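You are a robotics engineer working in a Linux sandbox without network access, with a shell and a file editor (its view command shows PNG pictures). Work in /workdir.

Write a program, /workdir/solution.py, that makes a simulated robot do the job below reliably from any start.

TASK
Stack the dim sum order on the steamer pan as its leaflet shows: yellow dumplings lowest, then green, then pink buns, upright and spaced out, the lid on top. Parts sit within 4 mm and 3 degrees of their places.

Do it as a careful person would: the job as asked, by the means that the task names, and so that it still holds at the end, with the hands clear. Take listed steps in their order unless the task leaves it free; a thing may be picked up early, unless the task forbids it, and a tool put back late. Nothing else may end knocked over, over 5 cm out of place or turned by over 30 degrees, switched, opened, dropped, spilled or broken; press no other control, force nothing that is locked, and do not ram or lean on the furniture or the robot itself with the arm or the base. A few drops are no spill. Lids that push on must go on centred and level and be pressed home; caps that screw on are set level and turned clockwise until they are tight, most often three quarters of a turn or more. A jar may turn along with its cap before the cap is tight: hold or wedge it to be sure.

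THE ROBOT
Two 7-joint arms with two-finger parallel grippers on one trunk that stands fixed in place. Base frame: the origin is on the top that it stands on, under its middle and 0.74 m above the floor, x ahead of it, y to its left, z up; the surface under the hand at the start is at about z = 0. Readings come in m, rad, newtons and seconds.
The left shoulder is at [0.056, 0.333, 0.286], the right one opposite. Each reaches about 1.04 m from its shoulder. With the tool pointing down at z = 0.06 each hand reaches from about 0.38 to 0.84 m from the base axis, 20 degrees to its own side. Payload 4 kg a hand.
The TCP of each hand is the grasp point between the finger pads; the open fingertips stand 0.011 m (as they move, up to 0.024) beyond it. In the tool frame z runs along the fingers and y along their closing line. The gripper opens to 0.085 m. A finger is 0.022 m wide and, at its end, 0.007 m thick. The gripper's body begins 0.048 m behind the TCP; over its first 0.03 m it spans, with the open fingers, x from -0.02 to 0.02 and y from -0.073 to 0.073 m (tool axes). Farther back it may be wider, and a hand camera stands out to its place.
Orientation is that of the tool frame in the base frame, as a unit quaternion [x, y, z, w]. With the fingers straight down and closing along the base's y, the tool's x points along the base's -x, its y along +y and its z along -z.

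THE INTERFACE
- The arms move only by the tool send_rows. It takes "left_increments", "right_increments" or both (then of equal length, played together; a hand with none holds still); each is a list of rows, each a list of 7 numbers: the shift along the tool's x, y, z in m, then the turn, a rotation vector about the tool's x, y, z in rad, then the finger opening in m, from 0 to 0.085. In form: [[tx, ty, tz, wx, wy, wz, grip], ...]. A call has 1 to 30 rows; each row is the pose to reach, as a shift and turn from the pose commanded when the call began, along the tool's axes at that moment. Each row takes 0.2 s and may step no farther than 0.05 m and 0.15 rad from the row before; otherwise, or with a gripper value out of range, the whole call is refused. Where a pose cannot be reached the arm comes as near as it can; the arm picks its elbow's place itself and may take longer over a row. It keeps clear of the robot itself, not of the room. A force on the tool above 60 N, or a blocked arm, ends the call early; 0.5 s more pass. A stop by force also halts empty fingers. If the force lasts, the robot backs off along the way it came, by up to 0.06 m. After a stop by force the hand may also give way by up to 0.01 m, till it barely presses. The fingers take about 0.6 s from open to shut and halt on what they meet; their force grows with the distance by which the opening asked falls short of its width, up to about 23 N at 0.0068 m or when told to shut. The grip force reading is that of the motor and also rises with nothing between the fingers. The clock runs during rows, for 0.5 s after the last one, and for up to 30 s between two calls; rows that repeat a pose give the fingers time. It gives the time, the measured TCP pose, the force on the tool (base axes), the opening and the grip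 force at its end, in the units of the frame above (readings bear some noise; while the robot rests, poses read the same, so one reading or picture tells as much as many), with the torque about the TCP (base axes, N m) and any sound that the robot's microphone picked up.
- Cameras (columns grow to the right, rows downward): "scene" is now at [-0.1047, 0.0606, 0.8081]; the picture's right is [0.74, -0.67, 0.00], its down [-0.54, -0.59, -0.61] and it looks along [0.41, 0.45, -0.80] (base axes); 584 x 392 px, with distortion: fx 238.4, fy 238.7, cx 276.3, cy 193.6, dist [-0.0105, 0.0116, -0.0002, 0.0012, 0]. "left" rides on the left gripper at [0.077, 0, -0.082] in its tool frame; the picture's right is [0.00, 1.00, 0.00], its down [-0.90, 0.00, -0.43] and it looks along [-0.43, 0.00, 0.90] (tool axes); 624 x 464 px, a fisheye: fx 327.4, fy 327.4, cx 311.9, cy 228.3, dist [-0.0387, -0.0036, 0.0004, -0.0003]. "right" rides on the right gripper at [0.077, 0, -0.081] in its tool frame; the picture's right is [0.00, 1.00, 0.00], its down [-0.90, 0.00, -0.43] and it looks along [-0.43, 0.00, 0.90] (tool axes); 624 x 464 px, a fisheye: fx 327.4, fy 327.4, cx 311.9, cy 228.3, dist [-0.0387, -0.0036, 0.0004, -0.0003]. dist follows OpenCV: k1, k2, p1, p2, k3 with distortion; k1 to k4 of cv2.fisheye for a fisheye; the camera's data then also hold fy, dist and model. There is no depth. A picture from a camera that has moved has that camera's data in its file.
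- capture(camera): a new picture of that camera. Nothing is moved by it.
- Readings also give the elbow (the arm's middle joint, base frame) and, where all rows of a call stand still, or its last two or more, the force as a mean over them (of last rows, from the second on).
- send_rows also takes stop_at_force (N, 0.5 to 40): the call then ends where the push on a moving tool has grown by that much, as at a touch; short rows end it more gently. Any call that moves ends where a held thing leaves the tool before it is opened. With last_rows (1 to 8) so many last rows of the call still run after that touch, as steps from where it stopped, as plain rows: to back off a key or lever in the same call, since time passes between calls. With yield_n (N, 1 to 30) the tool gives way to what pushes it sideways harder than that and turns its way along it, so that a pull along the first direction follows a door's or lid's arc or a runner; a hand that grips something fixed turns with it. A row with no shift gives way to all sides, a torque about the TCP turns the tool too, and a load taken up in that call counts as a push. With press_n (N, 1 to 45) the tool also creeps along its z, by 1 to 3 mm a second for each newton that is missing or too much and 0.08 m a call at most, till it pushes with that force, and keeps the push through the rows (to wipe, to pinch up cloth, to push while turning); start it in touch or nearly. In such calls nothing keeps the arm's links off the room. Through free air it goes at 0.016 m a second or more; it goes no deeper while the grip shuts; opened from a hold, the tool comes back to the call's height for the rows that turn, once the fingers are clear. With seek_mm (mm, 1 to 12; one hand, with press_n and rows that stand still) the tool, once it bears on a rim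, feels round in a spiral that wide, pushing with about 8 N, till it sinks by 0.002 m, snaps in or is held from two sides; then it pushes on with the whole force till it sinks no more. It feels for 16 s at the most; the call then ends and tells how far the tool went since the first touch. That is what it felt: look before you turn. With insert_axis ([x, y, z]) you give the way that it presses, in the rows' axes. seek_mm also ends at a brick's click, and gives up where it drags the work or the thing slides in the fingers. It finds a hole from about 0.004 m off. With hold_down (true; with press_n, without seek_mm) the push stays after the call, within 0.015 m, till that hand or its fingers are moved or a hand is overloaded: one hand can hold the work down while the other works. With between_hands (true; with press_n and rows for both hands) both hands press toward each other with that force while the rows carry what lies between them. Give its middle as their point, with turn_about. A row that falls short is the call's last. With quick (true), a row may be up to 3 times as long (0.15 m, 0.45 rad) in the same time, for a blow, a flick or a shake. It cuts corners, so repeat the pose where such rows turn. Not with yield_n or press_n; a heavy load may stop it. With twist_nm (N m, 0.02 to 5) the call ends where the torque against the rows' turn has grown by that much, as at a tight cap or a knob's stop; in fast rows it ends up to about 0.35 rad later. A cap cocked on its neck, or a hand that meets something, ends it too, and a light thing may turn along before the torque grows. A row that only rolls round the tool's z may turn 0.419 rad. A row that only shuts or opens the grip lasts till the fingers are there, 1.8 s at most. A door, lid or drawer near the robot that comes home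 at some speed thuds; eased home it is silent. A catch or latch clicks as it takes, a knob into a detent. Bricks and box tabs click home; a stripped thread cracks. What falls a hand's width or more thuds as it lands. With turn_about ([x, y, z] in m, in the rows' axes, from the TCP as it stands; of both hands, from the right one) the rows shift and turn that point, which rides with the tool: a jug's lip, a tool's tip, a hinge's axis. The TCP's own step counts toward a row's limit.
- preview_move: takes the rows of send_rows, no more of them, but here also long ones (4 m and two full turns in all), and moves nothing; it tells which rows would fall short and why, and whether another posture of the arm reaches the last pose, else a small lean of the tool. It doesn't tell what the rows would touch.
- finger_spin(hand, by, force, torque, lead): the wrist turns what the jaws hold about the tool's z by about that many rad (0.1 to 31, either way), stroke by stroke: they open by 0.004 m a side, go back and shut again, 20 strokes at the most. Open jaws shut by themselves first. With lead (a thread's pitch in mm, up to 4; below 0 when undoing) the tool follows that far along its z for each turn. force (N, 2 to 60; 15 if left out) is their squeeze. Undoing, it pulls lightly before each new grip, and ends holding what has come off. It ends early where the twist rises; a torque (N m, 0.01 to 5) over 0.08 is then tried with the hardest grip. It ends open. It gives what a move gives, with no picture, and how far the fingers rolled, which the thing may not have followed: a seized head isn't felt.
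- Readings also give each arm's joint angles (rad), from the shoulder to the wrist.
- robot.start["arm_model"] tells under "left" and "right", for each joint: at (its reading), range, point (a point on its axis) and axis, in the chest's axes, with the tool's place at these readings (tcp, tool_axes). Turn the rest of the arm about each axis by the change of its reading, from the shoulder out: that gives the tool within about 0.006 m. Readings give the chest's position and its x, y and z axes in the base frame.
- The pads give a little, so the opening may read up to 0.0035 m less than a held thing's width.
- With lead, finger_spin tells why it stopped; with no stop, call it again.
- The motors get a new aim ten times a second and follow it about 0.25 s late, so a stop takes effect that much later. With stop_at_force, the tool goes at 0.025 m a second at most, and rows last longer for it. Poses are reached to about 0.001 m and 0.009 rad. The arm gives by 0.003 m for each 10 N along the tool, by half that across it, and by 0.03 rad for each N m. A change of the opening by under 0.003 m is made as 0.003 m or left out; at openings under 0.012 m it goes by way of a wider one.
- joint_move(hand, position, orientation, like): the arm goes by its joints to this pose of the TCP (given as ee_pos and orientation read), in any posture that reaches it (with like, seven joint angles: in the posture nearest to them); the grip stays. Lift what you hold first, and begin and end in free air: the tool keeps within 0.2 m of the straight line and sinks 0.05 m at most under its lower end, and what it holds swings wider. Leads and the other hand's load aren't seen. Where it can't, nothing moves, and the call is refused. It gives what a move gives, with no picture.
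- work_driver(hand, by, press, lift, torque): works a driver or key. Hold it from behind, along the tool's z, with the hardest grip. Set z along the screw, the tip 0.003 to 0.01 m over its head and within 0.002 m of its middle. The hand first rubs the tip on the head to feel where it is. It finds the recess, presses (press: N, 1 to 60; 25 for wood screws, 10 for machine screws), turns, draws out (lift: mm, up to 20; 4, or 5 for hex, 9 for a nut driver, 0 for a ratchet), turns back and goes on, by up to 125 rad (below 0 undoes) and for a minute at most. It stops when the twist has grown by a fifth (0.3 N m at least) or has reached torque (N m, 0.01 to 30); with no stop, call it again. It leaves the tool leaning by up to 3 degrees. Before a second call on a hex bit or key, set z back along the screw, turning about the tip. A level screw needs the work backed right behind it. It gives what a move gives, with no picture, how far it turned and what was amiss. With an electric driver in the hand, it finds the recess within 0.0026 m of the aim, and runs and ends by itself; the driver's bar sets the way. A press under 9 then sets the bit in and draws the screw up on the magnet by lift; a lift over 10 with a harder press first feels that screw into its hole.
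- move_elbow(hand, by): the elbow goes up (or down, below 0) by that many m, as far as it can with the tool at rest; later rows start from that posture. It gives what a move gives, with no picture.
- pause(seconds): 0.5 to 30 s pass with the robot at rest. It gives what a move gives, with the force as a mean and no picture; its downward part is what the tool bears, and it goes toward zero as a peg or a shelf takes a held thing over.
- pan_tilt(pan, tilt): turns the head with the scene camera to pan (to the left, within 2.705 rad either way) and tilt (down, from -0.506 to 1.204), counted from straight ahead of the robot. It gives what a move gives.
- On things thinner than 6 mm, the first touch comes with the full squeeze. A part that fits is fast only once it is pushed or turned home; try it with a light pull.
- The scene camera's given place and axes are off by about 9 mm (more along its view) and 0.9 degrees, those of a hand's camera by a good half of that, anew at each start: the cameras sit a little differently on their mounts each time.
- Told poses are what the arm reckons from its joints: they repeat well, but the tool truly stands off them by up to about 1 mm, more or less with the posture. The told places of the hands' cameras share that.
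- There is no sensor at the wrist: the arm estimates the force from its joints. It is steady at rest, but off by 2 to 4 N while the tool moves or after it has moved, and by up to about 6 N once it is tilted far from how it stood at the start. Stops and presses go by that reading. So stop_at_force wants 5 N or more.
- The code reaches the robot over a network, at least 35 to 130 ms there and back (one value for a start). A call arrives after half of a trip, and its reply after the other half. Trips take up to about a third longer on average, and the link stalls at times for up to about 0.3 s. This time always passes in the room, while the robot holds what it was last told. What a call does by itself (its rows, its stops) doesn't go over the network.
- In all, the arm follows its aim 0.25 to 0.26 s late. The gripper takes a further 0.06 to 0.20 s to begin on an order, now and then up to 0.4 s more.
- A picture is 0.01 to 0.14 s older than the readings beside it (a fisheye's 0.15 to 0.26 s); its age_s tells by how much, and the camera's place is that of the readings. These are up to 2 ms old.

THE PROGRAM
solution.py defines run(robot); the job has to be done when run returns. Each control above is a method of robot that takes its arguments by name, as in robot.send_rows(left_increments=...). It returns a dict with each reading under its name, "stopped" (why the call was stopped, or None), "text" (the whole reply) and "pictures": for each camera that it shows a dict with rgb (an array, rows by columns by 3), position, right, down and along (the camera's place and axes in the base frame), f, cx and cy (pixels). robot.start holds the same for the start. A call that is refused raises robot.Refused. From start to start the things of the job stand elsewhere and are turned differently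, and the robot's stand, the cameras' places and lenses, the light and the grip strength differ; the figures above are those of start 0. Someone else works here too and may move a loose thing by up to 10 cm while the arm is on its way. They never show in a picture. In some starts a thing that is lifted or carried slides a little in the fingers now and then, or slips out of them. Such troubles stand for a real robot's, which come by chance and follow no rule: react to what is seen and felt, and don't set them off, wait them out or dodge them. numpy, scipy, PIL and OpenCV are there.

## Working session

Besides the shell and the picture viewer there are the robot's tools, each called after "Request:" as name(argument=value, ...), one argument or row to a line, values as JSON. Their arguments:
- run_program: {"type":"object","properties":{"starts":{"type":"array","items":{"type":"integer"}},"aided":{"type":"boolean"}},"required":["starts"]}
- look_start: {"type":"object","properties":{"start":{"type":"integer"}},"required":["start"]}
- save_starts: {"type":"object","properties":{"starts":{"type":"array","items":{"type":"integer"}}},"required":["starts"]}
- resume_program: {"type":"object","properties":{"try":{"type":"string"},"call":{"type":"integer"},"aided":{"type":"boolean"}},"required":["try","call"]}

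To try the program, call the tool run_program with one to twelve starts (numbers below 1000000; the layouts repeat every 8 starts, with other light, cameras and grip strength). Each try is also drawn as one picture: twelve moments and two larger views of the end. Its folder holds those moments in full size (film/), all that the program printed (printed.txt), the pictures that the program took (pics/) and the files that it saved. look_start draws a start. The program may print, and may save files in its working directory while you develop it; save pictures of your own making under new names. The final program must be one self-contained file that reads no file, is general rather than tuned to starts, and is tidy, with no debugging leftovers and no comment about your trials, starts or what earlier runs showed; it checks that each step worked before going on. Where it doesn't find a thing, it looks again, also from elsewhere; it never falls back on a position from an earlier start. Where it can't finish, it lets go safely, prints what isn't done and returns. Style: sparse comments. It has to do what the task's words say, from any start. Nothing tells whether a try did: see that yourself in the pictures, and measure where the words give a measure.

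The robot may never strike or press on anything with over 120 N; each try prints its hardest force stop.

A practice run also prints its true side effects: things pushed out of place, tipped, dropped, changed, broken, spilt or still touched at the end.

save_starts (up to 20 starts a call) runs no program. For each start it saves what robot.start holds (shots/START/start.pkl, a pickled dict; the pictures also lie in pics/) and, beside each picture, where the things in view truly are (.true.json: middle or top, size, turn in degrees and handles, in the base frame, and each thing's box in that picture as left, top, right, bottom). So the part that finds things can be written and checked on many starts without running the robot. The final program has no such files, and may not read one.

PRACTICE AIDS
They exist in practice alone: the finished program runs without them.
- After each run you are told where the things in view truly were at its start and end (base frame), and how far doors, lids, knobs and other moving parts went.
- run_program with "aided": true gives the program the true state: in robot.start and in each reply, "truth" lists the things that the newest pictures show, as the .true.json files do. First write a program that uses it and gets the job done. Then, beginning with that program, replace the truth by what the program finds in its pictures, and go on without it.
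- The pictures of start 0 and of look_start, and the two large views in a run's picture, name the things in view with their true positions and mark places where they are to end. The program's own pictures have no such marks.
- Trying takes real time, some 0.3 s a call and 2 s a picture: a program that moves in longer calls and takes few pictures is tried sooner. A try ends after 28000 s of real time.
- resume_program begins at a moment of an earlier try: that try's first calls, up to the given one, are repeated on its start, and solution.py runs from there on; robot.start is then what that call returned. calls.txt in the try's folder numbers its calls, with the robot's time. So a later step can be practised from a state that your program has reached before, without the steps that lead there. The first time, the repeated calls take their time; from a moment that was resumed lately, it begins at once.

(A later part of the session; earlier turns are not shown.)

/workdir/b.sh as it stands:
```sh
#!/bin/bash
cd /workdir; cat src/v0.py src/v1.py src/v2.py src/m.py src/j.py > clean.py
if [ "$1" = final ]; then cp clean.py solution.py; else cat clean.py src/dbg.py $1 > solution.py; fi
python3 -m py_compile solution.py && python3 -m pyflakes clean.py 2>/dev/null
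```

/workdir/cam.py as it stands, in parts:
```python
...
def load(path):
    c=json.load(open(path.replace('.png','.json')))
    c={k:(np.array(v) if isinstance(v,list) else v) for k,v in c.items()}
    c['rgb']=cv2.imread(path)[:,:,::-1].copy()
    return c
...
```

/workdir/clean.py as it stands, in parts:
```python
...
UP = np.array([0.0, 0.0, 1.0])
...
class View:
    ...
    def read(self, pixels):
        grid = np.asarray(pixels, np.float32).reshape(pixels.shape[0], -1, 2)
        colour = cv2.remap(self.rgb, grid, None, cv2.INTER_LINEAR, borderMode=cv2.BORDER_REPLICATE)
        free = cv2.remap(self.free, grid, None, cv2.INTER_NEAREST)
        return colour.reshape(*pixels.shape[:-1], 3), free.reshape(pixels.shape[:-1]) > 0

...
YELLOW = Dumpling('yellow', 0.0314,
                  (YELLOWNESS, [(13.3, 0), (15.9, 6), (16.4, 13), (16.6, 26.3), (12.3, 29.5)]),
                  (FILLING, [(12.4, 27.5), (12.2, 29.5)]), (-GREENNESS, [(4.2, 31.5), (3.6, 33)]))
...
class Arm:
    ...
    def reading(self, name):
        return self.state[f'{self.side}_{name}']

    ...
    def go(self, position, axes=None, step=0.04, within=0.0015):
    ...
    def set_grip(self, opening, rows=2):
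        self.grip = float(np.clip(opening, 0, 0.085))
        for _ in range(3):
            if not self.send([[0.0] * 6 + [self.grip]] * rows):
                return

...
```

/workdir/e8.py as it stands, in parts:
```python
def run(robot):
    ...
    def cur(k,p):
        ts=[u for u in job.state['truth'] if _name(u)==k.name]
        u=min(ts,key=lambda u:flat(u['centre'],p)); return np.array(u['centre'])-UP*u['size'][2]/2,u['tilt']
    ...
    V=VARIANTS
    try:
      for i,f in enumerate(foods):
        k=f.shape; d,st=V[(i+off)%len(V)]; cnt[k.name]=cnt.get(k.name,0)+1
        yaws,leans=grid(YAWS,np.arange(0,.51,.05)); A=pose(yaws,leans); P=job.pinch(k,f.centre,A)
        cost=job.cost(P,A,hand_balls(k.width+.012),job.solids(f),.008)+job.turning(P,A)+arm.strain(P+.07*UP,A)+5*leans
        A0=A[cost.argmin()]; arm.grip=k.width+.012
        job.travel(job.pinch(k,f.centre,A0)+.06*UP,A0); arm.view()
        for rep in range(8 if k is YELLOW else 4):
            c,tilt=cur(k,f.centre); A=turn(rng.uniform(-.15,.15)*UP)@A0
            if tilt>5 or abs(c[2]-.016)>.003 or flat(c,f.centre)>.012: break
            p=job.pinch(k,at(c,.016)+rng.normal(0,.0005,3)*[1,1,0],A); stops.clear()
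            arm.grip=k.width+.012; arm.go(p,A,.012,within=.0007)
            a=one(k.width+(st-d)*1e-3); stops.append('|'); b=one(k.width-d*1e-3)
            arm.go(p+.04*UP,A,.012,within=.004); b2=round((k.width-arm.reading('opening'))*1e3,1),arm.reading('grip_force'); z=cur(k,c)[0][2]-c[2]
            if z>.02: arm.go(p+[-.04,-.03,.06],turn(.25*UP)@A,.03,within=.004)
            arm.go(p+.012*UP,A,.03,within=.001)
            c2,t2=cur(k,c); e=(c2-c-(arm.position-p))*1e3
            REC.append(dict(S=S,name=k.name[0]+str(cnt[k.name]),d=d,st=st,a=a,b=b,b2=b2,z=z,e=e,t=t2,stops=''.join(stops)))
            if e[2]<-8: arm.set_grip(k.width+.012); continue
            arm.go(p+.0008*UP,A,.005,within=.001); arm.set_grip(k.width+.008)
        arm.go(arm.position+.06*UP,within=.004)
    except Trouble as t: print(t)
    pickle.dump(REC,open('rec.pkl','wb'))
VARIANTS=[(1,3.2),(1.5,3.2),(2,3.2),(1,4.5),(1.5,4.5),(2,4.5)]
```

Request:
run_program(
  starts=[8,10,36,38,43,44,18,46],
  aided=true,
)

```text
start 8: the program ran to its end; ended at 695 s after 568 calls; force stops 0; side effects: none; picture: runs/015_start8/film.png
truly, at the start (base frame, m): dim sum basket middle [0.548, 0.223, 0.04], turned 82.0 degrees; pork dumpling middle [0.657, 0.729, 0.03], turned 82.0 degrees; pork dumpling middle [0.606, 0.811, 0.03], turned 132.0 degrees; pork dumpling middle [0.544, 0.82, 0.03], turned -178.0 degrees; pork dumpling middle [0.411, 0.764, 0.03], turned -128.0 degrees; dim sum basket middle [0.375, 0.238, 0.04], turned 82.0 degrees; chive dumpling middle [0.667, 0.803, 0.032], turned 82.0 degrees; chive dumpling middle [0.534, 0.747, 0.032], turned 132.0 degrees; chive dumpling middle [0.421, 0.837, 0.032], turned -178.0 degrees; dim sum basket middle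 [0.399, 0.411, 0.04], turned 82.0 degrees; peach bun middle [0.595, 0.738, 0.034], turned 82.0 degrees; peach bun middle [0.472, 0.755, 0.034], turned 132.0 degrees; peach bun middle [0.483, 0.828, 0.034], turned -178.0 degrees; dim sum lid middle [0.424, 0.614, 0.042], turned 82.0 degrees; staff t-shirt middle [0.261, 0.004, 0.044], its own corners (two of the hem, then the upper outer ends) [[0.356, -0.001, 0.004], [0.248, -0.014, 0.002], [0.359, 0.121, 0.012], [0.322, -0.065, 0.001]], the middle of its top edge [0.156, 0.051, 0.005], 12% lying open; dim sum leaflet middle [0.221, 0.59, 0.133], turned 82.0 degrees
truly, at the end (base frame, m): dim sum basket middle [0.548, 0.223, 0.04], turned 82.0 degrees; pork dumpling middle [0.659, 0.726, 0.03], turned 73.0 degrees; pork dumpling middle [0.603, 0.814, 0.03], turned 121.0 degrees; pork dumpling middle [0.543, 0.816, 0.03], turned -175.0 degrees; pork dumpling middle [0.413, 0.761, 0.03], turned -137.0 degrees; dim sum basket middle [0.375, 0.238, 0.04], turned 82.0 degrees; chive dumpling middle [0.67, 0.811, 0.032], turned 90.0 degrees; chive dumpling middle [0.532, 0.747, 0.032], turned 135.0 degrees; chive dumpling middle [0.421, 0.838, 0.032], turned 177.0 degrees; dim sum basket middle [0.399, 0.411, 0.04], turned 82.0 degrees; peach bun middle [0.659, 0.764, 0.034], turned 101.0 degrees; peach bun middle [0.472, 0.753, 0.034], turned 124.0 degrees; peach bun middle [0.483, 0.828, 0.034], turned -178.0 degrees; dim sum lid middle [0.424, 0.614, 0.042], turned 82.0 degrees; dim sum tray middle [0.539, 0.783, 0.018], turned 82.0 degrees; dim sum board middle [0.5, 0.508, 0.006], turned 82.0 degrees

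start 10: the program ran to its end; ended at 774 s after 631 calls; force stops 0; side effects: none; picture: runs/015_start10/film.png
truly, at the start (base frame, m): dim sum basket middle [0.581, 0.152, 0.04], turned 78.0 degrees; pork dumpling middle [0.725, 0.649, 0.03], turned 78.0 degrees; pork dumpling middle [0.68, 0.734, 0.03], turned 128.0 degrees; pork dumpling middle [0.619, 0.747, 0.03], turned 178.0 degrees; pork dumpling middle [0.482, 0.701, 0.03], turned -132.0 degrees; dim sum basket middle [0.409, 0.179, 0.04], turned 78.0 degrees; chive dumpling middle [0.74, 0.721, 0.032], turned 78.0 degrees; chive dumpling middle [0.604, 0.675, 0.032], turned 128.0 degrees; chive dumpling middle [0.498, 0.773, 0.032], turned 178.0 degrees; dim sum basket middle [0.445, 0.35, 0.04], turned 78.0 degrees; peach bun middle [0.664, 0.662, 0.034], turned 78.0 degrees; peach bun middle [0.543, 0.688, 0.034], turned 128.0 degrees; peach bun middle [0.558, 0.76, 0.034], turned 178.0 degrees; dim sum lid middle [0.485, 0.551, 0.042], turned 78.0 degrees; folded staff t-shirt middle [0.388, -0.334, 0.029], turned 79.0 degrees; folded staff t-shirt middle [0.395, -0.329, 0.01], turned 77.0 degrees
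truly, at the end (base frame, m): dim sum basket middle [0.581, 0.152, 0.04], turned 78.0 degrees; pork dumpling middle [0.73, 0.645, 0.03], turned 72.0 degrees; pork dumpling middle [0.684, 0.732, 0.03], turned 136.0 degrees; pork dumpling middle [0.62, 0.744, 0.03], turned 179.0 degrees; pork dumpling middle [0.485, 0.7, 0.03], turned -131.0 degrees; dim sum basket middle [0.409, 0.179, 0.04], turned 78.0 degrees; chive dumpling middle [0.74, 0.721, 0.032], turned 75.0 degrees; chive dumpling middle [0.604, 0.674, 0.032], turned 130.0 degrees; chive dumpling middle [0.498, 0.775, 0.032], turned 174.0 degrees; dim sum basket middle [0.445, 0.35, 0.04], turned 78.0 degrees; peach bun middle [0.665, 0.659, 0.034], turned 80.0 degrees; peach bun middle [0.54, 0.691, 0.034], turned 126.0 degrees; peach bun middle [0.56, 0.757, 0.034], turned 177.0 degrees; dim sum lid middle [0.485, 0.551, 0.042], turned 78.0 degrees; dim sum tray middle [0.611, 0.711, 0.018], turned 78.0 degrees; dim sum board middle [0.553, 0.439, 0.006], turned 78.0 degrees

start 36: the program ran to its end; ended at 629 s after 518 calls; force stops 0; side effects: dimsum pork1 broken; dimsum pork3 broken; picture: runs/015_start36/film.png
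truly, at the start (base frame, m): dim sum basket middle [0.572, 0.184, 0.04], turned 78.0 degrees; pork dumpling middle [0.716, 0.681, 0.03], turned 78.0 degrees; pork dumpling middle [0.671, 0.766, 0.03], turned 128.0 degrees; pork dumpling middle [0.611, 0.779, 0.03], turned 178.0 degrees; pork dumpling middle [0.474, 0.733, 0.03], turned -132.0 degrees; dim sum basket middle [0.4, 0.211, 0.04], turned 78.0 degrees; chive dumpling middle [0.732, 0.753, 0.032], turned 78.0 degrees; chive dumpling middle [0.595, 0.707, 0.032], turned 128.0 degrees; chive dumpling middle [0.489, 0.805, 0.032], turned 178.0 degrees; dim sum basket middle [0.436, 0.382, 0.04], turned 78.0 degrees; peach bun middle [0.656, 0.694, 0.034], turned 78.0 degrees; peach bun middle [0.534, 0.72, 0.034], turned 128.0 degrees; peach bun middle [0.55, 0.792, 0.034], turned 178.0 degrees; dim sum lid middle [0.476, 0.583, 0.042], turned 78.0 degrees; dim sum leaflet middle [0.259, 0.617, 0.133], turned 72.0 degrees; staff t-shirt middle [0.27, -0.015, 0.044], its own corners (two of the hem, then the upper outer ends) [[0.364, -0.026, 0.004], [0.255, -0.031, 0.002], [0.375, 0.095, 0.012], [0.325, -0.088, 0.001]], the middle of its top edge [0.168, 0.04, 0.005], 12% lying open
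truly, at the end (base frame, m): dim sum basket middle [0.572, 0.184, 0.04], turned 78.0 degrees; pork dumpling middle [0.718, 0.681, 0.03], turned 78.0 degrees; pork dumpling middle [0.676, 0.764, 0.03], turned 135.0 degrees; pork dumpling middle [0.613, 0.779, 0.03], turned 178.0 degrees; pork dumpling middle [0.462, 0.777, 0.031], turned 172.0 degrees; dim sum basket middle [0.4, 0.211, 0.04], turned 78.0 degrees; chive dumpling middle [0.733, 0.751, 0.032], turned 76.0 degrees; chive dumpling middle [0.595, 0.708, 0.032], turned 132.0 degrees; chive dumpling middle [0.491, 0.813, 0.037], turned 152.0 degrees; dim sum basket middle [0.436, 0.382, 0.04], turned 78.0 degrees; peach bun middle [0.655, 0.692, 0.034], turned 79.0 degrees; peach bun middle [0.534, 0.719, 0.034], turned 128.0 degrees; peach bun middle [0.55, 0.792, 0.034], turned 178.0 degrees; dim sum lid middle [0.476, 0.583, 0.042], turned 78.0 degrees; dim sum tray middle [0.603, 0.743, 0.018], turned 78.0 degrees; dim sum leaflet middle [0.259, 0.617, 0.133], turned 72.0 degrees

start 38: the program ran to its end; ended at 690 s after 554 calls; force stops 0; side effects: none; picture: runs/015_start38/film.png
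truly, at the start (base frame, m): dim sum basket middle [0.6, 0.128, 0.04], turned 81.0 degrees; pork dumpling middle [0.717, 0.632, 0.03], turned 81.0 degrees; pork dumpling middle [0.668, 0.715, 0.03], turned 131.0 degrees; pork dumpling middle [0.606, 0.725, 0.03], turned -179.0 degrees; pork dumpling middle [0.472, 0.671, 0.03], turned -129.0 degrees; dim sum basket middle [0.426, 0.146, 0.04], turned 81.0 degrees; chive dumpling middle [0.729, 0.705, 0.032], turned 81.0 degrees; chive dumpling middle [0.595, 0.652, 0.032], turned 131.0 degrees; chive dumpling middle [0.484, 0.744, 0.032], turned -179.0 degrees; dim sum basket middle [0.454, 0.319, 0.04], turned 81.0 degrees; peach bun middle [0.656, 0.642, 0.034], turned 81.0 degrees; peach bun middle [0.533, 0.661, 0.034], turned 131.0 degrees; peach bun middle [0.545, 0.734, 0.034], turned -179.0 degrees; dim sum lid middle [0.483, 0.522, 0.042], turned 81.0 degrees; folded staff t-shirt middle [0.433, -0.367, 0.029], turned 82.0 degrees; folded staff t-shirt middle [0.439, -0.362, 0.01], turned 80.0 degrees
truly, at the end (base frame, m): dim sum basket middle [0.6, 0.128, 0.04], turned 81.0 degrees; pork dumpling middle [0.713, 0.651, 0.031], turned 177.0 degrees; pork dumpling middle [0.669, 0.715, 0.03], turned 134.0 degrees; pork dumpling middle [0.605, 0.725, 0.03], turned -179.0 degrees; pork dumpling middle [0.473, 0.669, 0.03], turned -134.0 degrees; dim sum basket middle [0.426, 0.146, 0.04], turned 81.0 degrees; chive dumpling middle [0.728, 0.709, 0.032], turned 75.0 degrees; chive dumpling middle [0.594, 0.655, 0.032], turned 133.0 degrees; chive dumpling middle [0.486, 0.744, 0.032], turned 176.0 degrees; dim sum basket middle [0.454, 0.319, 0.04], turned 81.0 degrees; peach bun middle [0.653,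 0.644, 0.034], turned 87.0 degrees; peach bun middle [0.534, 0.66, 0.034], turned 129.0 degrees; peach bun middle [0.546, 0.737, 0.034], turned -180.0 degrees; dim sum lid middle [0.483, 0.522, 0.042], turned 81.0 degrees; dim sum tray middle [0.601, 0.688, 0.018], turned 81.0 degrees; dim sum board middle [0.557, 0.414, 0.006], turned 81.0 degrees

start 43: the program ran to its end; ended at 708 s after 567 calls; force stops 0; side effects: dimsum pork4 broken; picture: runs/015_start43/film.png
truly, at the start (base frame, m): dim sum basket middle [0.574, 0.185, 0.04], turned 80.0 degrees; pork dumpling middle [0.702, 0.686, 0.03], turned 80.0 degrees; pork dumpling middle [0.655, 0.77, 0.03], turned 130.0 degrees; pork dumpling middle [0.594, 0.781, 0.03], turned 180.0 degrees; pork dumpling middle [0.458, 0.731, 0.03], turned -130.0 degrees; dim sum basket middle [0.401, 0.207, 0.04], turned 80.0 degrees; chive dumpling middle [0.716, 0.759, 0.032], turned 80.0 degrees; chive dumpling middle [0.58, 0.709, 0.032], turned 130.0 degrees; chive dumpling middle [0.472, 0.803, 0.032], turned 180.0 degrees; dim sum basket middle [0.432, 0.379, 0.04], turned 80.0 degrees; peach bun middle [0.641, 0.697, 0.034], turned 80.0 degrees; peach bun middle [0.519, 0.72, 0.034], turned 130.0 degrees; peach bun middle [0.533, 0.792, 0.034], turned 180.0 degrees; dim sum lid middle [0.466, 0.581, 0.042], turned 80.0 degrees; staff t-shirt middle [0.278, -0.023, 0.044], its own corners (two of the hem, then the upper outer ends) [[0.372, -0.031, 0.004], [0.264, -0.04, 0.002], [0.38, 0.09, 0.012], [0.336, -0.094, 0.001]], the middle of its top edge [0.175, 0.029, 0.005], 12% lying open; dim sum leaflet middle [0.248, 0.59, 0.133], turned 79.0 degrees
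truly, at the end (base frame, m): dim sum basket middle [0.574, 0.185, 0.04], turned 80.0 degrees; pork dumpling middle [0.703, 0.685, 0.03], turned 75.0 degrees; pork dumpling middle [0.655, 0.773, 0.03], turned 125.0 degrees; pork dumpling middle [0.594, 0.777, 0.03], turned -175.0 degrees; pork dumpling middle [0.457, 0.73, 0.028], turned -128.0 degrees; dim sum basket middle [0.401, 0.207, 0.04], turned 80.0 degrees; chive dumpling middle [0.715, 0.759, 0.032], turned 77.0 degrees; chive dumpling middle [0.566, 0.734, 0.032], turned 131.0 degrees; chive dumpling middle [0.472, 0.803, 0.032], turned -178.0 degrees; dim sum basket middle [0.432, 0.379, 0.04], turned 80.0 degrees; peach bun middle [0.643, 0.7, 0.034], turned 80.0 degrees; peach bun middle [0.521, 0.716, 0.034], turned 127.0 degrees; peach bun middle [0.532, 0.792, 0.034], turned 180.0 degrees; dim sum lid middle [0.466, 0.581, 0.042], turned 80.0 degrees; dim sum tray middle [0.587, 0.745, 0.018], turned 80.0 degrees; dim sum board middle [0.537, 0.471, 0.006], turned 80.0 degrees

start 44: the program ran to its end; ended at 770 s after 601 calls; force stops 0; side effects: dimsum pork2 broken; dimsum chive1 broken; picture: runs/015_start44/film.png
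truly, at the start (base frame, m): dim sum basket middle [0.572, 0.184, 0.04], turned 78.0 degrees; pork dumpling middle [0.716, 0.681, 0.03], turned 78.0 degrees; pork dumpling middle [0.671, 0.766, 0.03], turned 128.0 degrees; pork dumpling middle [0.611, 0.779, 0.03], turned 178.0 degrees; pork dumpling middle [0.474, 0.733, 0.03], turned -132.0 degrees; dim sum basket middle [0.4, 0.211, 0.04], turned 78.0 degrees; chive dumpling middle [0.732, 0.753, 0.032], turned 78.0 degrees; chive dumpling middle [0.595, 0.707, 0.032], turned 128.0 degrees; chive dumpling middle [0.489, 0.805, 0.032], turned 178.0 degrees; dim sum basket middle [0.436, 0.382, 0.04], turned 78.0 degrees; peach bun middle [0.656, 0.694, 0.034], turned 78.0 degrees; peach bun middle [0.534, 0.72, 0.034], turned 128.0 degrees; peach bun middle [0.55, 0.792, 0.034], turned 178.0 degrees; dim sum lid middle [0.476, 0.583, 0.042], turned 78.0 degrees; dim sum leaflet middle [0.259, 0.617, 0.133], turned 72.0 degrees; staff t-shirt middle [0.27, -0.015, 0.044], its own corners (two of the hem, then the upper outer ends) [[0.364, -0.026, 0.004], [0.255, -0.031, 0.002], [0.375, 0.095, 0.012], [0.325, -0.088, 0.001]], the middle of its top edge [0.168, 0.04, 0.005], 12% lying open
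truly, at the end (base frame, m): dim sum basket middle [0.572, 0.184, 0.04], turned 78.0 degrees; pork dumpling middle [0.712, 0.682, 0.03], turned 77.0 degrees; pork dumpling middle [0.67, 0.767, 0.03], turned 130.0 degrees; pork dumpling middle [0.609, 0.779, 0.03], turned 176.0 degrees; pork dumpling middle [0.472, 0.733, 0.03], turned -130.0 degrees; dim sum basket middle [0.4, 0.211, 0.04], turned 78.0 degrees; chive dumpling middle [0.735, 0.755, 0.032], turned 79.0 degrees; chive dumpling middle [0.595, 0.707, 0.032], turned 129.0 degrees; chive dumpling middle [0.49, 0.807, 0.032], turned 176.0 degrees; dim sum basket middle [0.436, 0.382, 0.04], turned 78.0 degrees; peach bun middle [0.657, 0.695, 0.034], turned 79.0 degrees; peach bun middle [0.533, 0.72, 0.034], turned 131.0 degrees; peach bun middle [0.549, 0.793, 0.034], turned 178.0 degrees; dim sum lid middle [0.476, 0.583, 0.042], turned 78.0 degrees; dim sum tray middle [0.603, 0.743, 0.018], turned 78.0 degrees; dim sum leaflet middle [0.259, 0.617, 0.133], turned 72.0 degrees

start 18: the program ran to its end; ended at 723 s after 586 calls; force stops 0; side effects: dimsum pork3 broken; picture: runs/015_start18/film.png
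truly, at the start (base frame, m): dim sum basket middle [0.581, 0.152, 0.04], turned 78.0 degrees; pork dumpling middle [0.725, 0.649, 0.03], turned 78.0 degrees; pork dumpling middle [0.68, 0.734, 0.03], turned 128.0 degrees; pork dumpling middle [0.619, 0.747, 0.03], turned 178.0 degrees; pork dumpling middle [0.482, 0.701, 0.03], turned -132.0 degrees; dim sum basket middle [0.409, 0.179, 0.04], turned 78.0 degrees; chive dumpling middle [0.604, 0.675, 0.032], turned 128.0 degrees; chive dumpling middle [0.498, 0.773, 0.032], turned 178.0 degrees; dim sum basket middle [0.445, 0.35, 0.04], turned 78.0 degrees; peach bun middle [0.664, 0.662, 0.034], turned 78.0 degrees; peach bun middle [0.543, 0.688, 0.034], turned 128.0 degrees; peach bun middle [0.558, 0.76, 0.034], turned 178.0 degrees; dim sum lid middle [0.485, 0.551, 0.042], turned 78.0 degrees; folded staff t-shirt middle [0.388, -0.334, 0.029], turned 79.0 degrees; folded staff t-shirt middle [0.395, -0.329, 0.01], turned 77.0 degrees; dim sum leaflet middle [0.256, 0.579, 0.133], turned 84.0 degrees
truly, at the end (base frame, m): dim sum basket middle [0.581, 0.152, 0.04], turned 78.0 degrees; pork dumpling middle [0.724, 0.654, 0.03], turned 68.0 degrees; pork dumpling middle [0.68, 0.734, 0.03], turned 131.0 degrees; pork dumpling middle [0.62, 0.749, 0.03], turned -176.0 degrees; pork dumpling middle [0.48, 0.704, 0.03], turned -130.0 degrees; dim sum basket middle [0.409, 0.179, 0.04], turned 78.0 degrees; chive dumpling middle [0.742, 0.722, 0.032], turned 77.0 degrees; chive dumpling middle [0.603, 0.675, 0.032], turned 129.0 degrees; chive dumpling middle [0.499, 0.772, 0.032], turned 174.0 degrees; dim sum basket middle [0.445, 0.35, 0.04], turned 78.0 degrees; peach bun middle [0.665, 0.663,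 0.034], turned 80.0 degrees; peach bun middle [0.542, 0.689, 0.034], turned 124.0 degrees; peach bun middle [0.572, 0.733, 0.034], turned -180.0 degrees; dim sum lid middle [0.485, 0.551, 0.042], turned 78.0 degrees; dim sum tray middle [0.611, 0.711, 0.018], turned 78.0 degrees; dim sum leaflet middle [0.256, 0.579, 0.133], turned 84.0 degrees

start 46: the program ran to its end; ended at 803 s after 653 calls; force stops 0; side effects: none; picture: runs/015_start46/film.png
truly, at the start (base frame, m): dim sum basket middle [0.6, 0.128, 0.04], turned 81.0 degrees; pork dumpling middle [0.717, 0.632, 0.03], turned 81.0 degrees; pork dumpling middle [0.668, 0.715, 0.03], turned 131.0 degrees; pork dumpling middle [0.606, 0.725, 0.03], turned -179.0 degrees; pork dumpling middle [0.472, 0.671, 0.03], turned -129.0 degrees; dim sum basket middle [0.426, 0.146, 0.04], turned 81.0 degrees; chive dumpling middle [0.729, 0.705, 0.032], turned 81.0 degrees; chive dumpling middle [0.595, 0.652, 0.032], turned 131.0 degrees; chive dumpling middle [0.484, 0.744, 0.032], turned -179.0 degrees; dim sum basket middle [0.454, 0.319, 0.04], turned 81.0 degrees; peach bun middle [0.656, 0.642, 0.034], turned 81.0 degrees; peach bun middle [0.533, 0.661, 0.034], turned 131.0 degrees; peach bun middle [0.545, 0.734, 0.034], turned -179.0 degrees; dim sum lid middle [0.483, 0.522, 0.042], turned 81.0 degrees; folded staff t-shirt middle [0.433, -0.367, 0.029], turned 82.0 degrees; folded staff t-shirt middle [0.439, -0.362, 0.01], turned 80.0 degrees
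truly, at the end (base frame, m): dim sum basket middle [0.6, 0.128, 0.04], turned 81.0 degrees; pork dumpling middle [0.716, 0.632, 0.03], turned 79.0 degrees; pork dumpling middle [0.668, 0.716, 0.03], turned 137.0 degrees; pork dumpling middle [0.606, 0.725, 0.03], turned -180.0 degrees; pork dumpling middle [0.469, 0.674, 0.03], turned -135.0 degrees; dim sum basket middle [0.426, 0.146, 0.04], turned 81.0 degrees; chive dumpling middle [0.728, 0.703, 0.032], turned 78.0 degrees; chive dumpling middle [0.596, 0.653, 0.032], turned 133.0 degrees; chive dumpling middle [0.484, 0.745, 0.032], turned 180.0 degrees; dim sum basket middle [0.454, 0.319, 0.04], turned 81.0 degrees; peach bun middle [0.656, 0.642, 0.034], turned 82.0 degrees; peach bun middle [0.536, 0.661, 0.034], turned 132.0 degrees; peach bun middle [0.546, 0.733, 0.034], turned -179.0 degrees; dim sum lid middle [0.483, 0.522, 0.042], turned 81.0 degrees; dim sum tray middle [0.601, 0.688, 0.018], turned 81.0 degrees; dim sum board middle [0.557, 0.414, 0.006], turned 81.0 degrees
```

```bash
cd /workdir && cat > t13.py <<'E'
import pickle,glob,sys,numpy as np,collections
R=[]
for f in sorted(glob.glob('runs/%s_*/rec.pkl'%sys.argv[1])):
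    s=f.split('start')[1].split('/')[0]
    for r in pickle.load(open(f,'rb')): r['s']=s; R.append(r)
B=set(sys.argv[2:])
print({r['s']:r['S'] for r in R})
G=collections.defaultdict(list)
for r in R: G[r['name'][0],r['d'],r['st']].append(r)
for k in sorted(G):
    g=[r for r in G[k] if r['s']+r['name'] not in B]
    print(k,len(g),'c1',sum(r['stops'].startswith('c') for r in g),'c2',sum('|c' in r['stops'] for r in g),'M',sum('M' in r['stops'] for r in g),'miss',sum(r['z']<.02 for r in g),'drop',sum(r['z']>.02 and r['e'][2]<-8 for r in g),'slid',sum(-8<r['e'][2]<-1.9 for r in g),
      'comp',np.percentile([r['b'][0] for r in g],[5,50,95]).round(1),'F',np.percentile([r['b'][1] for r in g],[5,50,95]).round(1))
def f(r): return '%s/%s>%s/%s%s%s'%(*r['b'],*r['b2'],r['stops'].strip('|'),'X' if r['z']<.02 else 'D' if r['e'][2]<-8 else '')
for b in sorted(B):
    g=[r for r in R if r['s']+r['name']==b]; print(b,g[0]['d'],g[0]['st'],' '.join(map(f,g)))
print('fails',' '.join('%s%s(%s):%s'%(r['s'],r['name'],r['d'],f(r)) for r in R if r['s']+r['name'] not in B and r['e'][2]<-8))
E
python3 t13.py 015 36y1 36y3 43y4 44y2 44g1 18y3
```

```text
{'10': 20.3, '18': 34.9, '36': 29.8, '38': 32.6, '43': 33.0, '44': 29.4, '46': 23.4, '8': 15.5}
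('g', 1, 3.2) 12 c1 0 c2 0 M 3 miss 0 drop 0 slid 1 comp [-4.4  0.8  1.2] F [0.1 0.6 1.7]
('g', 1, 4.5) 17 c1 0 c2 3 M 2 miss 1 drop 0 slid 2 comp [-0.2  0.4  2.6] F [0.1 0.9 7.5]
('g', 1.5, 3.2) 20 c1 0 c2 1 M 2 miss 2 drop 0 slid 0 comp [1.1 1.5 7.1] F [ 0.5  1.  12.5]
('g', 1.5, 4.5) 12 c1 0 c2 3 M 2 miss 2 drop 0 slid 1 comp [0.4 1.2 1.9] F [0.1 1.6 6.9]
('g', 2, 3.2) 16 c1 0 c2 0 M 2 miss 0 drop 0 slid 0 comp [-3.6  1.6  2.5] F [0.4 1.2 1.8]
('g', 2, 4.5) 12 c1 0 c2 1 M 3 miss 2 drop 0 slid 1 comp [0.3 1.5 3.1] F [ 1.1  1.2 15.4]
('p', 1, 3.2) 16 c1 0 c2 0 M 3 miss 0 drop 0 slid 0 comp [0.2 0.8 2. ] F [0.2 1.  1.8]
('p', 1, 4.5) 12 c1 0 c2 1 M 1 miss 0 drop 0 slid 2 comp [0.2 0.6 1.9] F [0.1 1.  4.1]
('p', 1.5, 3.2) 8 c1 0 c2 0 M 1 miss 0 drop 0 slid 0 comp [0.9 0.9 2.4] F [0.2 1.  2. ]
('p', 1.5, 4.5) 20 c1 0 c2 1 M 1 miss 0 drop 0 slid 0 comp [0.6 1.5 2.5] F [0.8 1.8 9.4]
('p', 2, 3.2) 12 c1 0 c2 0 M 1 miss 1 drop 0 slid 0 comp [-1.2  1.8  2. ] F [0.4 1.6 2.3]
('p', 2, 4.5) 20 c1 0 c2 2 M 3 miss 1 drop 0 slid 0 comp [1.3 2.  3.4] F [0.7 1.6 9.4]
('y', 1, 3.2) 34 c1 0 c2 1 M 4 miss 11 drop 1 slid 1 comp [0.2 0.7 2.5] F [0.  0.5 1.4]
('y', 1, 4.5) 40 c1 0 c2 4 M 0 miss 10 drop 0 slid 0 comp [0.1 0.6 2.6] F [0.  0.6 2. ]
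('y', 1.5, 3.2) 32 c1 0 c2 6 M 5 miss 1 drop 0 slid 2 comp [0.2 1.4 2.2] F [0.1 1.  1.9]
('y', 1.5, 4.5) 48 c1 0 c2 5 M 2 miss 9 drop 0 slid 1 comp [0.4 1.4 2.9] F [0.  1.1 6.6]
('y', 2, 3.2) 25 c1 0 c2 1 M 4 miss 4 drop 1 slid 1 comp [1.4 1.8 2.5] F [0.1 1.2 2.5]
('y', 2, 4.5) 24 c1 0 c2 1 M 4 miss 1 drop 2 slid 2 comp [1.4 1.8 3.3] F [ 0.3  1.6 20.6]
18y3 2 4.5 1.9/0.9>1.4/1.0 5.0/26.4>2.1/0.0MX 2.1/0.1>2.1/0.0X 2.1/0.0>2.1/0.1X 2.1/0.4>2.1/0.1X 1.9/0.7>1.9/0.5 1.9/0.5>1.9/1.0 1.9/0.1>1.9/0.1X
36y1 1 4.5 0.7/0.8>0.7/0.8 -0.3/2.2>0.7/0.5c 0.9/0.0>0.9/0.0cX 0.9/0.0>0.9/0.0X 0.9/0.0>0.9/0.1X 0.9/0.1>0.9/0.0X 0.9/0.1>0.9/0.1X 0.9/0.2>0.9/0.0X
36y3 2 4.5 1.9/1.2>1.9/1.6 1.9/1.0>1.9/0.7 3.1/3.6>3.3/2.1 2.1/1.7>2.1/1.2 1.9/1.3>1.9/1.2 1.4/1.2>1.4/0.9 5.7/21.9>1.9/0.1MX 1.9/0.1>1.9/0.2X
43y4 1 3.2 0.4/1.3>0.4/0.8 -0.6/3.0>1.2/0.0cMX
44g1 2 3.2 3.1/2.0>3.1/2.7 0.4/0.1>0.4/0.0cX 2.0/0.1>1.5/1.0c 0.4/0.1>0.4/0.0cMX
44y2 2 4.5 1.7/1.4>1.7/1.8 2.5/1.8>2.2/2.3 1.7/0.1>1.7/0.0cX 2.2/0.0>2.2/0.0X 2.2/0.1>2.2/0.0X 2.2/0.1>2.2/0.2X 2.2/0.1>2.2/0.1X 2.2/0.1>2.2/0.0X
fails 10y1(1.5):1.0/0.0>1.0/0.0X 10y2(2):0.1/1.5>1.8/0.1MX 10y2(2):1.4/0.1>1.4/0.0X 10y2(2):1.4/0.0>1.4/0.0X 10y2(2):1.4/0.1>1.4/0.1X 10y3(1):1.0/0.0>1.0/0.1cX 10y3(1):0.5/0.7>0.5/0.1X 10y3(1):0.5/0.1>1.0/0.1X 10y3(1):1.0/0.0>1.0/0.0X 10y3(1):0.5/0.0>0.5/0.1X 10y4(1.5):-0.1/0.0>-0.1/0.0cX 10y4(1.5):1.0/0.1>1.0/0.0X 18g1(1.5):7.1/16.6>0.7/0.1MX 36y4(1):0.7/0.4>0.7/0.0MX 36y4(1):0.7/0.2>0.7/0.1X 36p2(2):6.1/19.2>0.6/0.0MX 38y1(2):1.5/1.2>1.5/1.1MD 38y3(1.5):1.5/0.0>1.5/0.0cX 38y3(1.5):1.5/0.1>1.5/0.1X 38y3(1.5):1.5/0.1>1.5/0.0X 38y3(1.5):1.5/0.0>1.5/0.2X 38y3(1.5):1.5/0.1>1.5/0.1X 38y3(1.5):1.5/0.0>1.5/0.1X 38y3(1.5):1.5/0.1>1.5/0.0X 38g2(1.5):7.4/12.3>-0.1/0.1MX 43y1(1):-0.6/0.1>-0.6/0.1cX 43y1(1):1.2/0.1>1.2/0.1X 43y3(2):3.3/17.7>1.9/0.7MD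 43y3(2):1.9/0.1>1.5/0.1X 44y3(1):3.0/25.1>0.9/0.1MX 44y3(1):0.9/0.0>0.9/0.1X 44y3(1):0.9/0.0>0.9/0.1X 44g2(1):-0.2/0.1>-0.4/0.0cX 46y1(2):2.1/6.6>1.4/0.8MD 46y2(1):0.7/0.4>0.7/0.1X 46g2(1.5):1.9/7.3>0.7/0.1MX 8y1(1):3.1/0.1>0.1/0.1MD 8y1(1):0.5/0.1>0.5/0.0X 8y1(1):0.5/0.0>0.5/0.0X 8y1(1):0.5/0.2>0.5/0.1X 8y1(1):0.5/0.1>0.5/0.1X 8y1(1):0.5/0.1>0.5/0.0X 8y4(1):0.5/0.5>1.0/0.1X 8y4(1):0.5/0.3>1.0/0.1X 8y4(1):0.1/0.1>0.5/0.0X 8g1(1.5):1.2/6.6>1.2/0.1MX 8g2(2):2.7/10.2>2.2/0.0MX 8g2(2):1.2/1.2>1.4/0.0MX 8p2(2):-4.2/0.0>2.0/0.1MMX
```

```bash
cd /workdir && python3 - <<'E'
s=open('e8.py').read()
a=s.index("            arm.grip=k.width+.012; arm.go(p,A,.012,within=.0007)"); b=s.index("            arm.go(p+.04*UP,A,.012")
s=s[:a]+"""            arm.go(p+(k.height-.001)*UP,A,.012,within=.0007); arm.set_grip(k.width-d*1e-3); a=round((k.width-arm.reading('opening'))*1e3,1),arm.reading('contact_force')[2]
            stops.append('|'); arm.go(p,A,st*1e-3,within=.0007); b=round((k.width-arm.reading('opening'))*1e3,1),arm.reading('grip_force')
            c1,t1=cur(k,c); w=((c1-c)*1e3).round(1).tolist(),t1,round(arm.reading('contact_force')[2]-a[1],1)
"""+s[b:]
s=s.replace("REC.append(dict(","REC.append(dict(w=w,").replace("rng.normal(0,.0005,3)","rng.normal(0,.0007,3)").replace("range(8 if k is YELLOW else 4)","range(5 if k is YELLOW else 3)")
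s=s.replace("VARIANTS=[(1,3.2),(1.5,3.2),(2,3.2),(1,4.5),(1.5,4.5),(2,4.5)]","VARIANTS=[(1,2),(1.7,2),(2.4,2),(1,5),(1.7,5),(2.4,5)]")
s=s.replace("arm.set_grip(k.width+.008)\n","arm.set_grip(k.width+.008); arm.go(p+k.height*UP,A,.02,within=.003)\n").replace("arm.set_grip(k.width+.012); continue","arm.set_grip(k.width+.012); arm.go(p+k.height*UP,A,.02,within=.003); continue")
open('e10.py','w').write(s)
E
./b.sh e10.py
```

```text
(no output)
```

Request:
run_program(
  starts=[8,10,36,44],
  aided=true,
)

```text
start 8: the program ran to its end; ended at 677 s after 497 calls; force stops 0; side effects: dimsum pork3 broken; picture: runs/016_start8/film.png
truly, at the start (base frame, m): dim sum basket middle [0.548, 0.223, 0.04], turned 82.0 degrees; pork dumpling middle [0.657, 0.729, 0.03], turned 82.0 degrees; pork dumpling middle [0.606, 0.811, 0.03], turned 132.0 degrees; pork dumpling middle [0.544, 0.82, 0.03], turned -178.0 degrees; pork dumpling middle [0.411, 0.764, 0.03], turned -128.0 degrees; dim sum basket middle [0.375, 0.238, 0.04], turned 82.0 degrees; chive dumpling middle [0.667, 0.803, 0.032], turned 82.0 degrees; chive dumpling middle [0.534, 0.747, 0.032], turned 132.0 degrees; chive dumpling middle [0.421, 0.837, 0.032], turned -178.0 degrees; dim sum basket middle [0.399, 0.411, 0.04], turned 82.0 degrees; peach bun middle [0.595, 0.738, 0.034], turned 82.0 degrees; peach bun middle [0.472, 0.755, 0.034], turned 132.0 degrees; peach bun middle [0.483, 0.828, 0.034], turned -178.0 degrees; dim sum lid middle [0.424, 0.614, 0.042], turned 82.0 degrees; staff t-shirt middle [0.261, 0.004, 0.044], its own corners (two of the hem, then the upper outer ends) [[0.356, -0.001, 0.004], [0.248, -0.014, 0.002], [0.359, 0.121, 0.012], [0.322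, -0.065, 0.001]], the middle of its top edge [0.156, 0.051, 0.005], 12% lying open; dim sum leaflet middle [0.221, 0.59, 0.133], turned 82.0 degrees
truly, at the end (base frame, m): dim sum basket middle [0.548, 0.223, 0.04], turned 82.0 degrees; pork dumpling middle [0.657, 0.729, 0.03], turned 67.0 degrees; pork dumpling middle [0.608, 0.811, 0.03], turned 148.0 degrees; pork dumpling middle [0.544, 0.818, 0.031], turned -153.0 degrees; pork dumpling middle [0.413, 0.763, 0.03], turned -105.0 degrees; dim sum basket middle [0.375, 0.238, 0.04], turned 82.0 degrees; chive dumpling middle [0.671, 0.802, 0.032], turned 98.0 degrees; chive dumpling middle [0.539, 0.747, 0.032], turned 136.0 degrees; chive dumpling middle [0.421, 0.835, 0.032], turned 170.0 degrees; dim sum basket middle [0.399, 0.411, 0.04], turned 82.0 degrees; peach bun middle [0.597, 0.738, 0.034], turned 89.0 degrees; peach bun middle [0.476, 0.755, 0.034], turned 126.0 degrees; peach bun middle [0.483, 0.827, 0.034], turned -172.0 degrees; dim sum lid middle [0.424, 0.614, 0.042], turned 82.0 degrees; dim sum tray middle [0.539, 0.783, 0.018], turned 82.0 degrees; dim sum board middle [0.5, 0.508, 0.006], turned 82.0 degrees

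start 10: the program ran to its end; ended at 335 s after 230 calls; force stops 0; side effects: dimsum pork1 broken; dimsum pork4 broken; dimsum pork4 is still touched; picture: runs/016_start10/film.png
truly, at the start (base frame, m): dim sum basket middle [0.581, 0.152, 0.04], turned 78.0 degrees; pork dumpling middle [0.725, 0.649, 0.03], turned 78.0 degrees; pork dumpling middle [0.68, 0.734, 0.03], turned 128.0 degrees; pork dumpling middle [0.619, 0.747, 0.03], turned 178.0 degrees; pork dumpling middle [0.482, 0.701, 0.03], turned -132.0 degrees; dim sum basket middle [0.409, 0.179, 0.04], turned 78.0 degrees; chive dumpling middle [0.74, 0.721, 0.032], turned 78.0 degrees; chive dumpling middle [0.604, 0.675, 0.032], turned 128.0 degrees; chive dumpling middle [0.498, 0.773, 0.032], turned 178.0 degrees; dim sum basket middle [0.445, 0.35, 0.04], turned 78.0 degrees; peach bun middle [0.664, 0.662, 0.034], turned 78.0 degrees; peach bun middle [0.543, 0.688, 0.034], turned 128.0 degrees; peach bun middle [0.558, 0.76, 0.034], turned 178.0 degrees; dim sum lid middle [0.485, 0.551, 0.042], turned 78.0 degrees; folded staff t-shirt middle [0.388, -0.334, 0.029], turned 79.0 degrees; folded staff t-shirt middle [0.395, -0.329, 0.01], turned 77.0 degrees
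truly, at the end (base frame, m): dim sum basket middle [0.581, 0.152, 0.04], turned 78.0 degrees; pork dumpling middle [0.718, 0.643, 0.016], turned 55.0 degrees; pork dumpling middle [0.688, 0.732, 0.03], turned 116.0 degrees; pork dumpling middle [0.627, 0.746, 0.03], turned -176.0 degrees; pork dumpling middle [0.483, 0.701, 0.026], turned -144.0 degrees; dim sum basket middle [0.409, 0.179, 0.04], turned 78.0 degrees; chive dumpling middle [0.74, 0.721, 0.032], turned 78.0 degrees; chive dumpling middle [0.604, 0.675, 0.031], turned 128.0 degrees; chive dumpling middle [0.498, 0.773, 0.031], turned 178.0 degrees; dim sum basket middle [0.445, 0.35, 0.04], turned 78.0 degrees; peach bun middle [0.664, 0.662, 0.033], turned 78.0 degrees; peach bun middle [0.543, 0.688, 0.033], turned 128.0 degrees; peach bun middle [0.558, 0.76, 0.033], turned 178.0 degrees; dim sum lid middle [0.485, 0.551, 0.042], turned 78.0 degrees; dim sum tray middle [0.611, 0.711, 0.018], turned 78.0 degrees; dim sum leaflet middle [0.256, 0.579, 0.133], turned 84.0 degrees
the left hand cannot reach [0.483 0.7   0.043]

start 36: the program ran to its end; ended at 246 s after 173 calls; force stops 0; side effects: dimsum pork3 broken; dimsum pork3 is still touched; picture: runs/016_start36/film.png
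truly, at the start (base frame, m): dim sum basket middle [0.572, 0.184, 0.04], turned 78.0 degrees; pork dumpling middle [0.716, 0.681, 0.03], turned 78.0 degrees; pork dumpling middle [0.671, 0.766, 0.03], turned 128.0 degrees; pork dumpling middle [0.611, 0.779, 0.03], turned 178.0 degrees; pork dumpling middle [0.474, 0.733, 0.03], turned -132.0 degrees; dim sum basket middle [0.4, 0.211, 0.04], turned 78.0 degrees; chive dumpling middle [0.732, 0.753, 0.032], turned 78.0 degrees; chive dumpling middle [0.595, 0.707, 0.032], turned 128.0 degrees; chive dumpling middle [0.489, 0.805, 0.032], turned 178.0 degrees; dim sum basket middle [0.436, 0.382, 0.04], turned 78.0 degrees; peach bun middle [0.656, 0.694, 0.034], turned 78.0 degrees; peach bun middle [0.534, 0.72, 0.034], turned 128.0 degrees; peach bun middle [0.55, 0.792, 0.034], turned 178.0 degrees; dim sum lid middle [0.476, 0.583, 0.042], turned 78.0 degrees; dim sum leaflet middle [0.259, 0.617, 0.133], turned 72.0 degrees; staff t-shirt middle [0.27, -0.015, 0.044], its own corners (two of the hem, then the upper outer ends) [[0.364, -0.026, 0.004], [0.255, -0.031, 0.002], [0.375, 0.095, 0.012], [0.325, -0.088, 0.001]], the middle of its top edge [0.168, 0.04, 0.005], 12% lying open
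truly, at the end (base frame, m): dim sum basket middle [0.572, 0.184, 0.04], turned 78.0 degrees; pork dumpling middle [0.719, 0.684, 0.03], turned 87.0 degrees; pork dumpling middle [0.677, 0.769, 0.03], turned 132.0 degrees; pork dumpling middle [0.604, 0.782, 0.02], turned 178.0 degrees; pork dumpling middle [0.474, 0.733, 0.03], turned -132.0 degrees; dim sum basket middle [0.4, 0.211, 0.04], turned 78.0 degrees; chive dumpling middle [0.732, 0.753, 0.031], turned 78.0 degrees; chive dumpling middle [0.595, 0.707, 0.031], turned 128.0 degrees; dim sum basket middle [0.436, 0.382, 0.04], turned 78.0 degrees; peach bun middle [0.656, 0.694, 0.033], turned 78.0 degrees; peach bun middle [0.534, 0.72, 0.033], turned 128.0 degrees; peach bun middle [0.55, 0.792, 0.033], turned 178.0 degrees; dim sum lid middle [0.476, 0.583, 0.042], turned 78.0 degrees; dim sum tray middle [0.603, 0.743, 0.018], turned 78.0 degrees; dim sum board middle [0.544, 0.471, 0.006], turned 78.0 degrees; steamer pan middle [0.603, 0.458, 0.032], turned 78.0 degrees
the left hand cannot reach [0.605 0.78  0.045]

start 44: the program ran to its end; ended at 315 s after 231 calls; force stops 0; side effects: dimsum pork4 broken; dimsum tray is still touched; dimsum pork4 is still touched; picture: runs/016_start44/film.png
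truly, at the start (base frame, m): dim sum basket middle [0.572, 0.184, 0.04], turned 78.0 degrees; pork dumpling middle [0.716, 0.681, 0.03], turned 78.0 degrees; pork dumpling middle [0.671, 0.766, 0.03], turned 128.0 degrees; pork dumpling middle [0.611, 0.779, 0.03], turned 178.0 degrees; pork dumpling middle [0.474, 0.733, 0.03], turned -132.0 degrees; dim sum basket middle [0.4, 0.211, 0.04], turned 78.0 degrees; chive dumpling middle [0.732, 0.753, 0.032], turned 78.0 degrees; chive dumpling middle [0.595, 0.707, 0.032], turned 128.0 degrees; chive dumpling middle [0.489, 0.805, 0.032], turned 178.0 degrees; dim sum basket middle [0.436, 0.382, 0.04], turned 78.0 degrees; peach bun middle [0.656, 0.694, 0.034], turned 78.0 degrees; peach bun middle [0.534, 0.72, 0.034], turned 128.0 degrees; peach bun middle [0.55, 0.792, 0.034], turned 178.0 degrees; dim sum lid middle [0.476, 0.583, 0.042], turned 78.0 degrees; dim sum leaflet middle [0.259, 0.617, 0.133], turned 72.0 degrees; staff t-shirt middle [0.27, -0.015, 0.044], its own corners (two of the hem, then the upper outer ends) [[0.364, -0.026, 0.004], [0.255, -0.031, 0.002], [0.375, 0.095, 0.012], [0.325, -0.088, 0.001]], the middle of its top edge [0.168, 0.04, 0.005], 12% lying open
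truly, at the end (base frame, m): dim sum basket middle [0.572, 0.184, 0.04], turned 78.0 degrees; pork dumpling middle [0.724, 0.683, 0.03], turned 90.0 degrees; pork dumpling middle [0.671, 0.771, 0.03], turned 136.0 degrees; pork dumpling middle [0.611, 0.781, 0.03], turned 169.0 degrees; pork dumpling middle [0.473, 0.73, 0.025], turned -136.0 degrees; dim sum basket middle [0.4, 0.211, 0.04], turned 78.0 degrees; chive dumpling middle [0.732, 0.753, 0.031], turned 78.0 degrees; chive dumpling middle [0.595, 0.707, 0.031], turned 128.0 degrees; chive dumpling middle [0.49, 0.805, 0.031], turned 178.0 degrees; dim sum basket middle [0.436, 0.382, 0.04], turned 78.0 degrees; peach bun middle [0.656, 0.694, 0.033], turned 78.0 degrees; peach bun middle [0.535, 0.72, 0.033], turned 128.0 degrees; peach bun middle [0.55, 0.792, 0.033], turned 178.0 degrees; dim sum lid middle [0.476, 0.583, 0.042], turned 78.0 degrees; dim sum tray middle [0.603, 0.743, 0.018], turned 78.0 degrees; dim sum leaflet middle [0.259, 0.617, 0.133], turned 72.0 degrees
the left hand cannot reach [0.474 0.733 0.043]
```

```bash
cd /workdir && cat > t14.py <<'E'
import pickle,glob,sys,collections
for f in sorted(glob.glob('runs/%s_*/rec.pkl'%sys.argv[1])):
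    s=f.split('start')[1].split('/')[0]; G=collections.defaultdict(list)
    for r in pickle.load(open(f,'rb')): G[r['name'],r['d'],r['st']].append(r)
    for k,g in G.items():
        print(s,*k,' '.join('%.1f>%.1f/%.1f%s%s%s'%(r['a'][0],*r['b'],r['stops'].strip('|'),'X' if r['z']<.02 else 'D' if r['e'][2]<-8 else '','<%s,%d>'%(r['w'][0][2],r['w'][1]) if abs(r['w'][0][2])>1.1 or r['w'][1]>2 else '') for r in g))
E
python3 t14.py 016
```

```text
10 y1 1.7 2 1.8>1.4/1.4 1.8>1.0/1.5 1.4>-4.3/16.5MX<-15.0,28>
10 y2 2.4 2 2.6>1.4/0.9<2.0,1> 3.1>1.8/2.1<2.0,1> 2.2>2.2/1.0 2.2>2.6/1.4 2.6>2.2/1.4
10 y3 1 5 1.4>0.5/1.4 1.0>0.1/1.0 0.5>0.1/1.5 1.0>0.5/0.9<2.0,0> 1.0>0.5/0.5
10 y4 1.7 5 1.4>2.2/0.7 2.2>1.8/1.1 1.8>1.0/2.0
36 y1 1.7 2 1.9>1.4/1.2<3.0,1> 1.4>0.9/1.1 1.4>1.4/0.7 1.9>1.4/0.9<2.0,0> 1.4>0.9/0.7
36 y2 2.4 2 2.1>1.9/1.5 2.1>2.1/1.0<2.0,1> 2.6>2.1/1.0 2.1>1.9/1.6 2.1>2.6/0.0
36 y3 1 5 1.4>0.9/0.5<2.0,0>
44 y1 1.7 5 1.7>0.9/1.3M<3.0,1> 1.4>1.7/0.7 1.7>1.4/1.0 1.7>1.4/1.3 1.4>1.4/0.8
44 y2 2.4 5 2.2>3.0/2.5 2.2>2.2/0.0X 2.2>2.2/0.3X 2.2>2.2/0.1X 2.2>2.2/0.3X
44 y3 1 2 1.4>0.9/1.1<2.0,1> 0.9>0.6/1.2 0.6>0.6/0.4 0.6>0.1/0.3 1.4>0.9/0.9
8 y1 1 2 0.5>0.5/0.3 1.4>0.5/1.0 1.0>0.5/0.4 0.5>0.1/0.8 1.4>0.5/0.9
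8 y2 1.7 2 1.8>1.4/1.4<2.0,0> 1.4>1.0/0.4 1.4>1.4/1.1<2.0,0> 1.4>1.0/0.2 2.2>1.4/1.1
8 y3 2.4 2 2.6>2.2/0.1MX<1.0,85>
8 y4 1 5 1.0>0.5/0.2 1.0>0.5/0.6 0.5>0.1/1.3 1.4>0.5/0.6 1.0>0.5/1.4
8 g1 1.7 5 1.2>1.4/1.1 1.4>1.2/1.3M<3.0,0> 1.2>1.2/0.6M<2.0,0>
8 g2 2.4 5 1.8>1.4/1.6 2.7>2.2/0.3<2.0,0> 2.2>1.8/0.8<2.0,0>
8 g3 1 2 1.2>0.8/0.9 0.8>2.2/0.9 0.4>0.8/0.3
8 p1 1.7 2 1.2>1.0/1.0 2.0>1.6/0.8 1.6>1.2/0.7
8 p2 2.4 2 2.5>2.0/0.6 2.0>1.6/0.7 1.6>1.0/1.2X
8 p3 1 5 1.2>0.6/0.9 1.0>0.2/1.3 0.6>1.0/0.4
```

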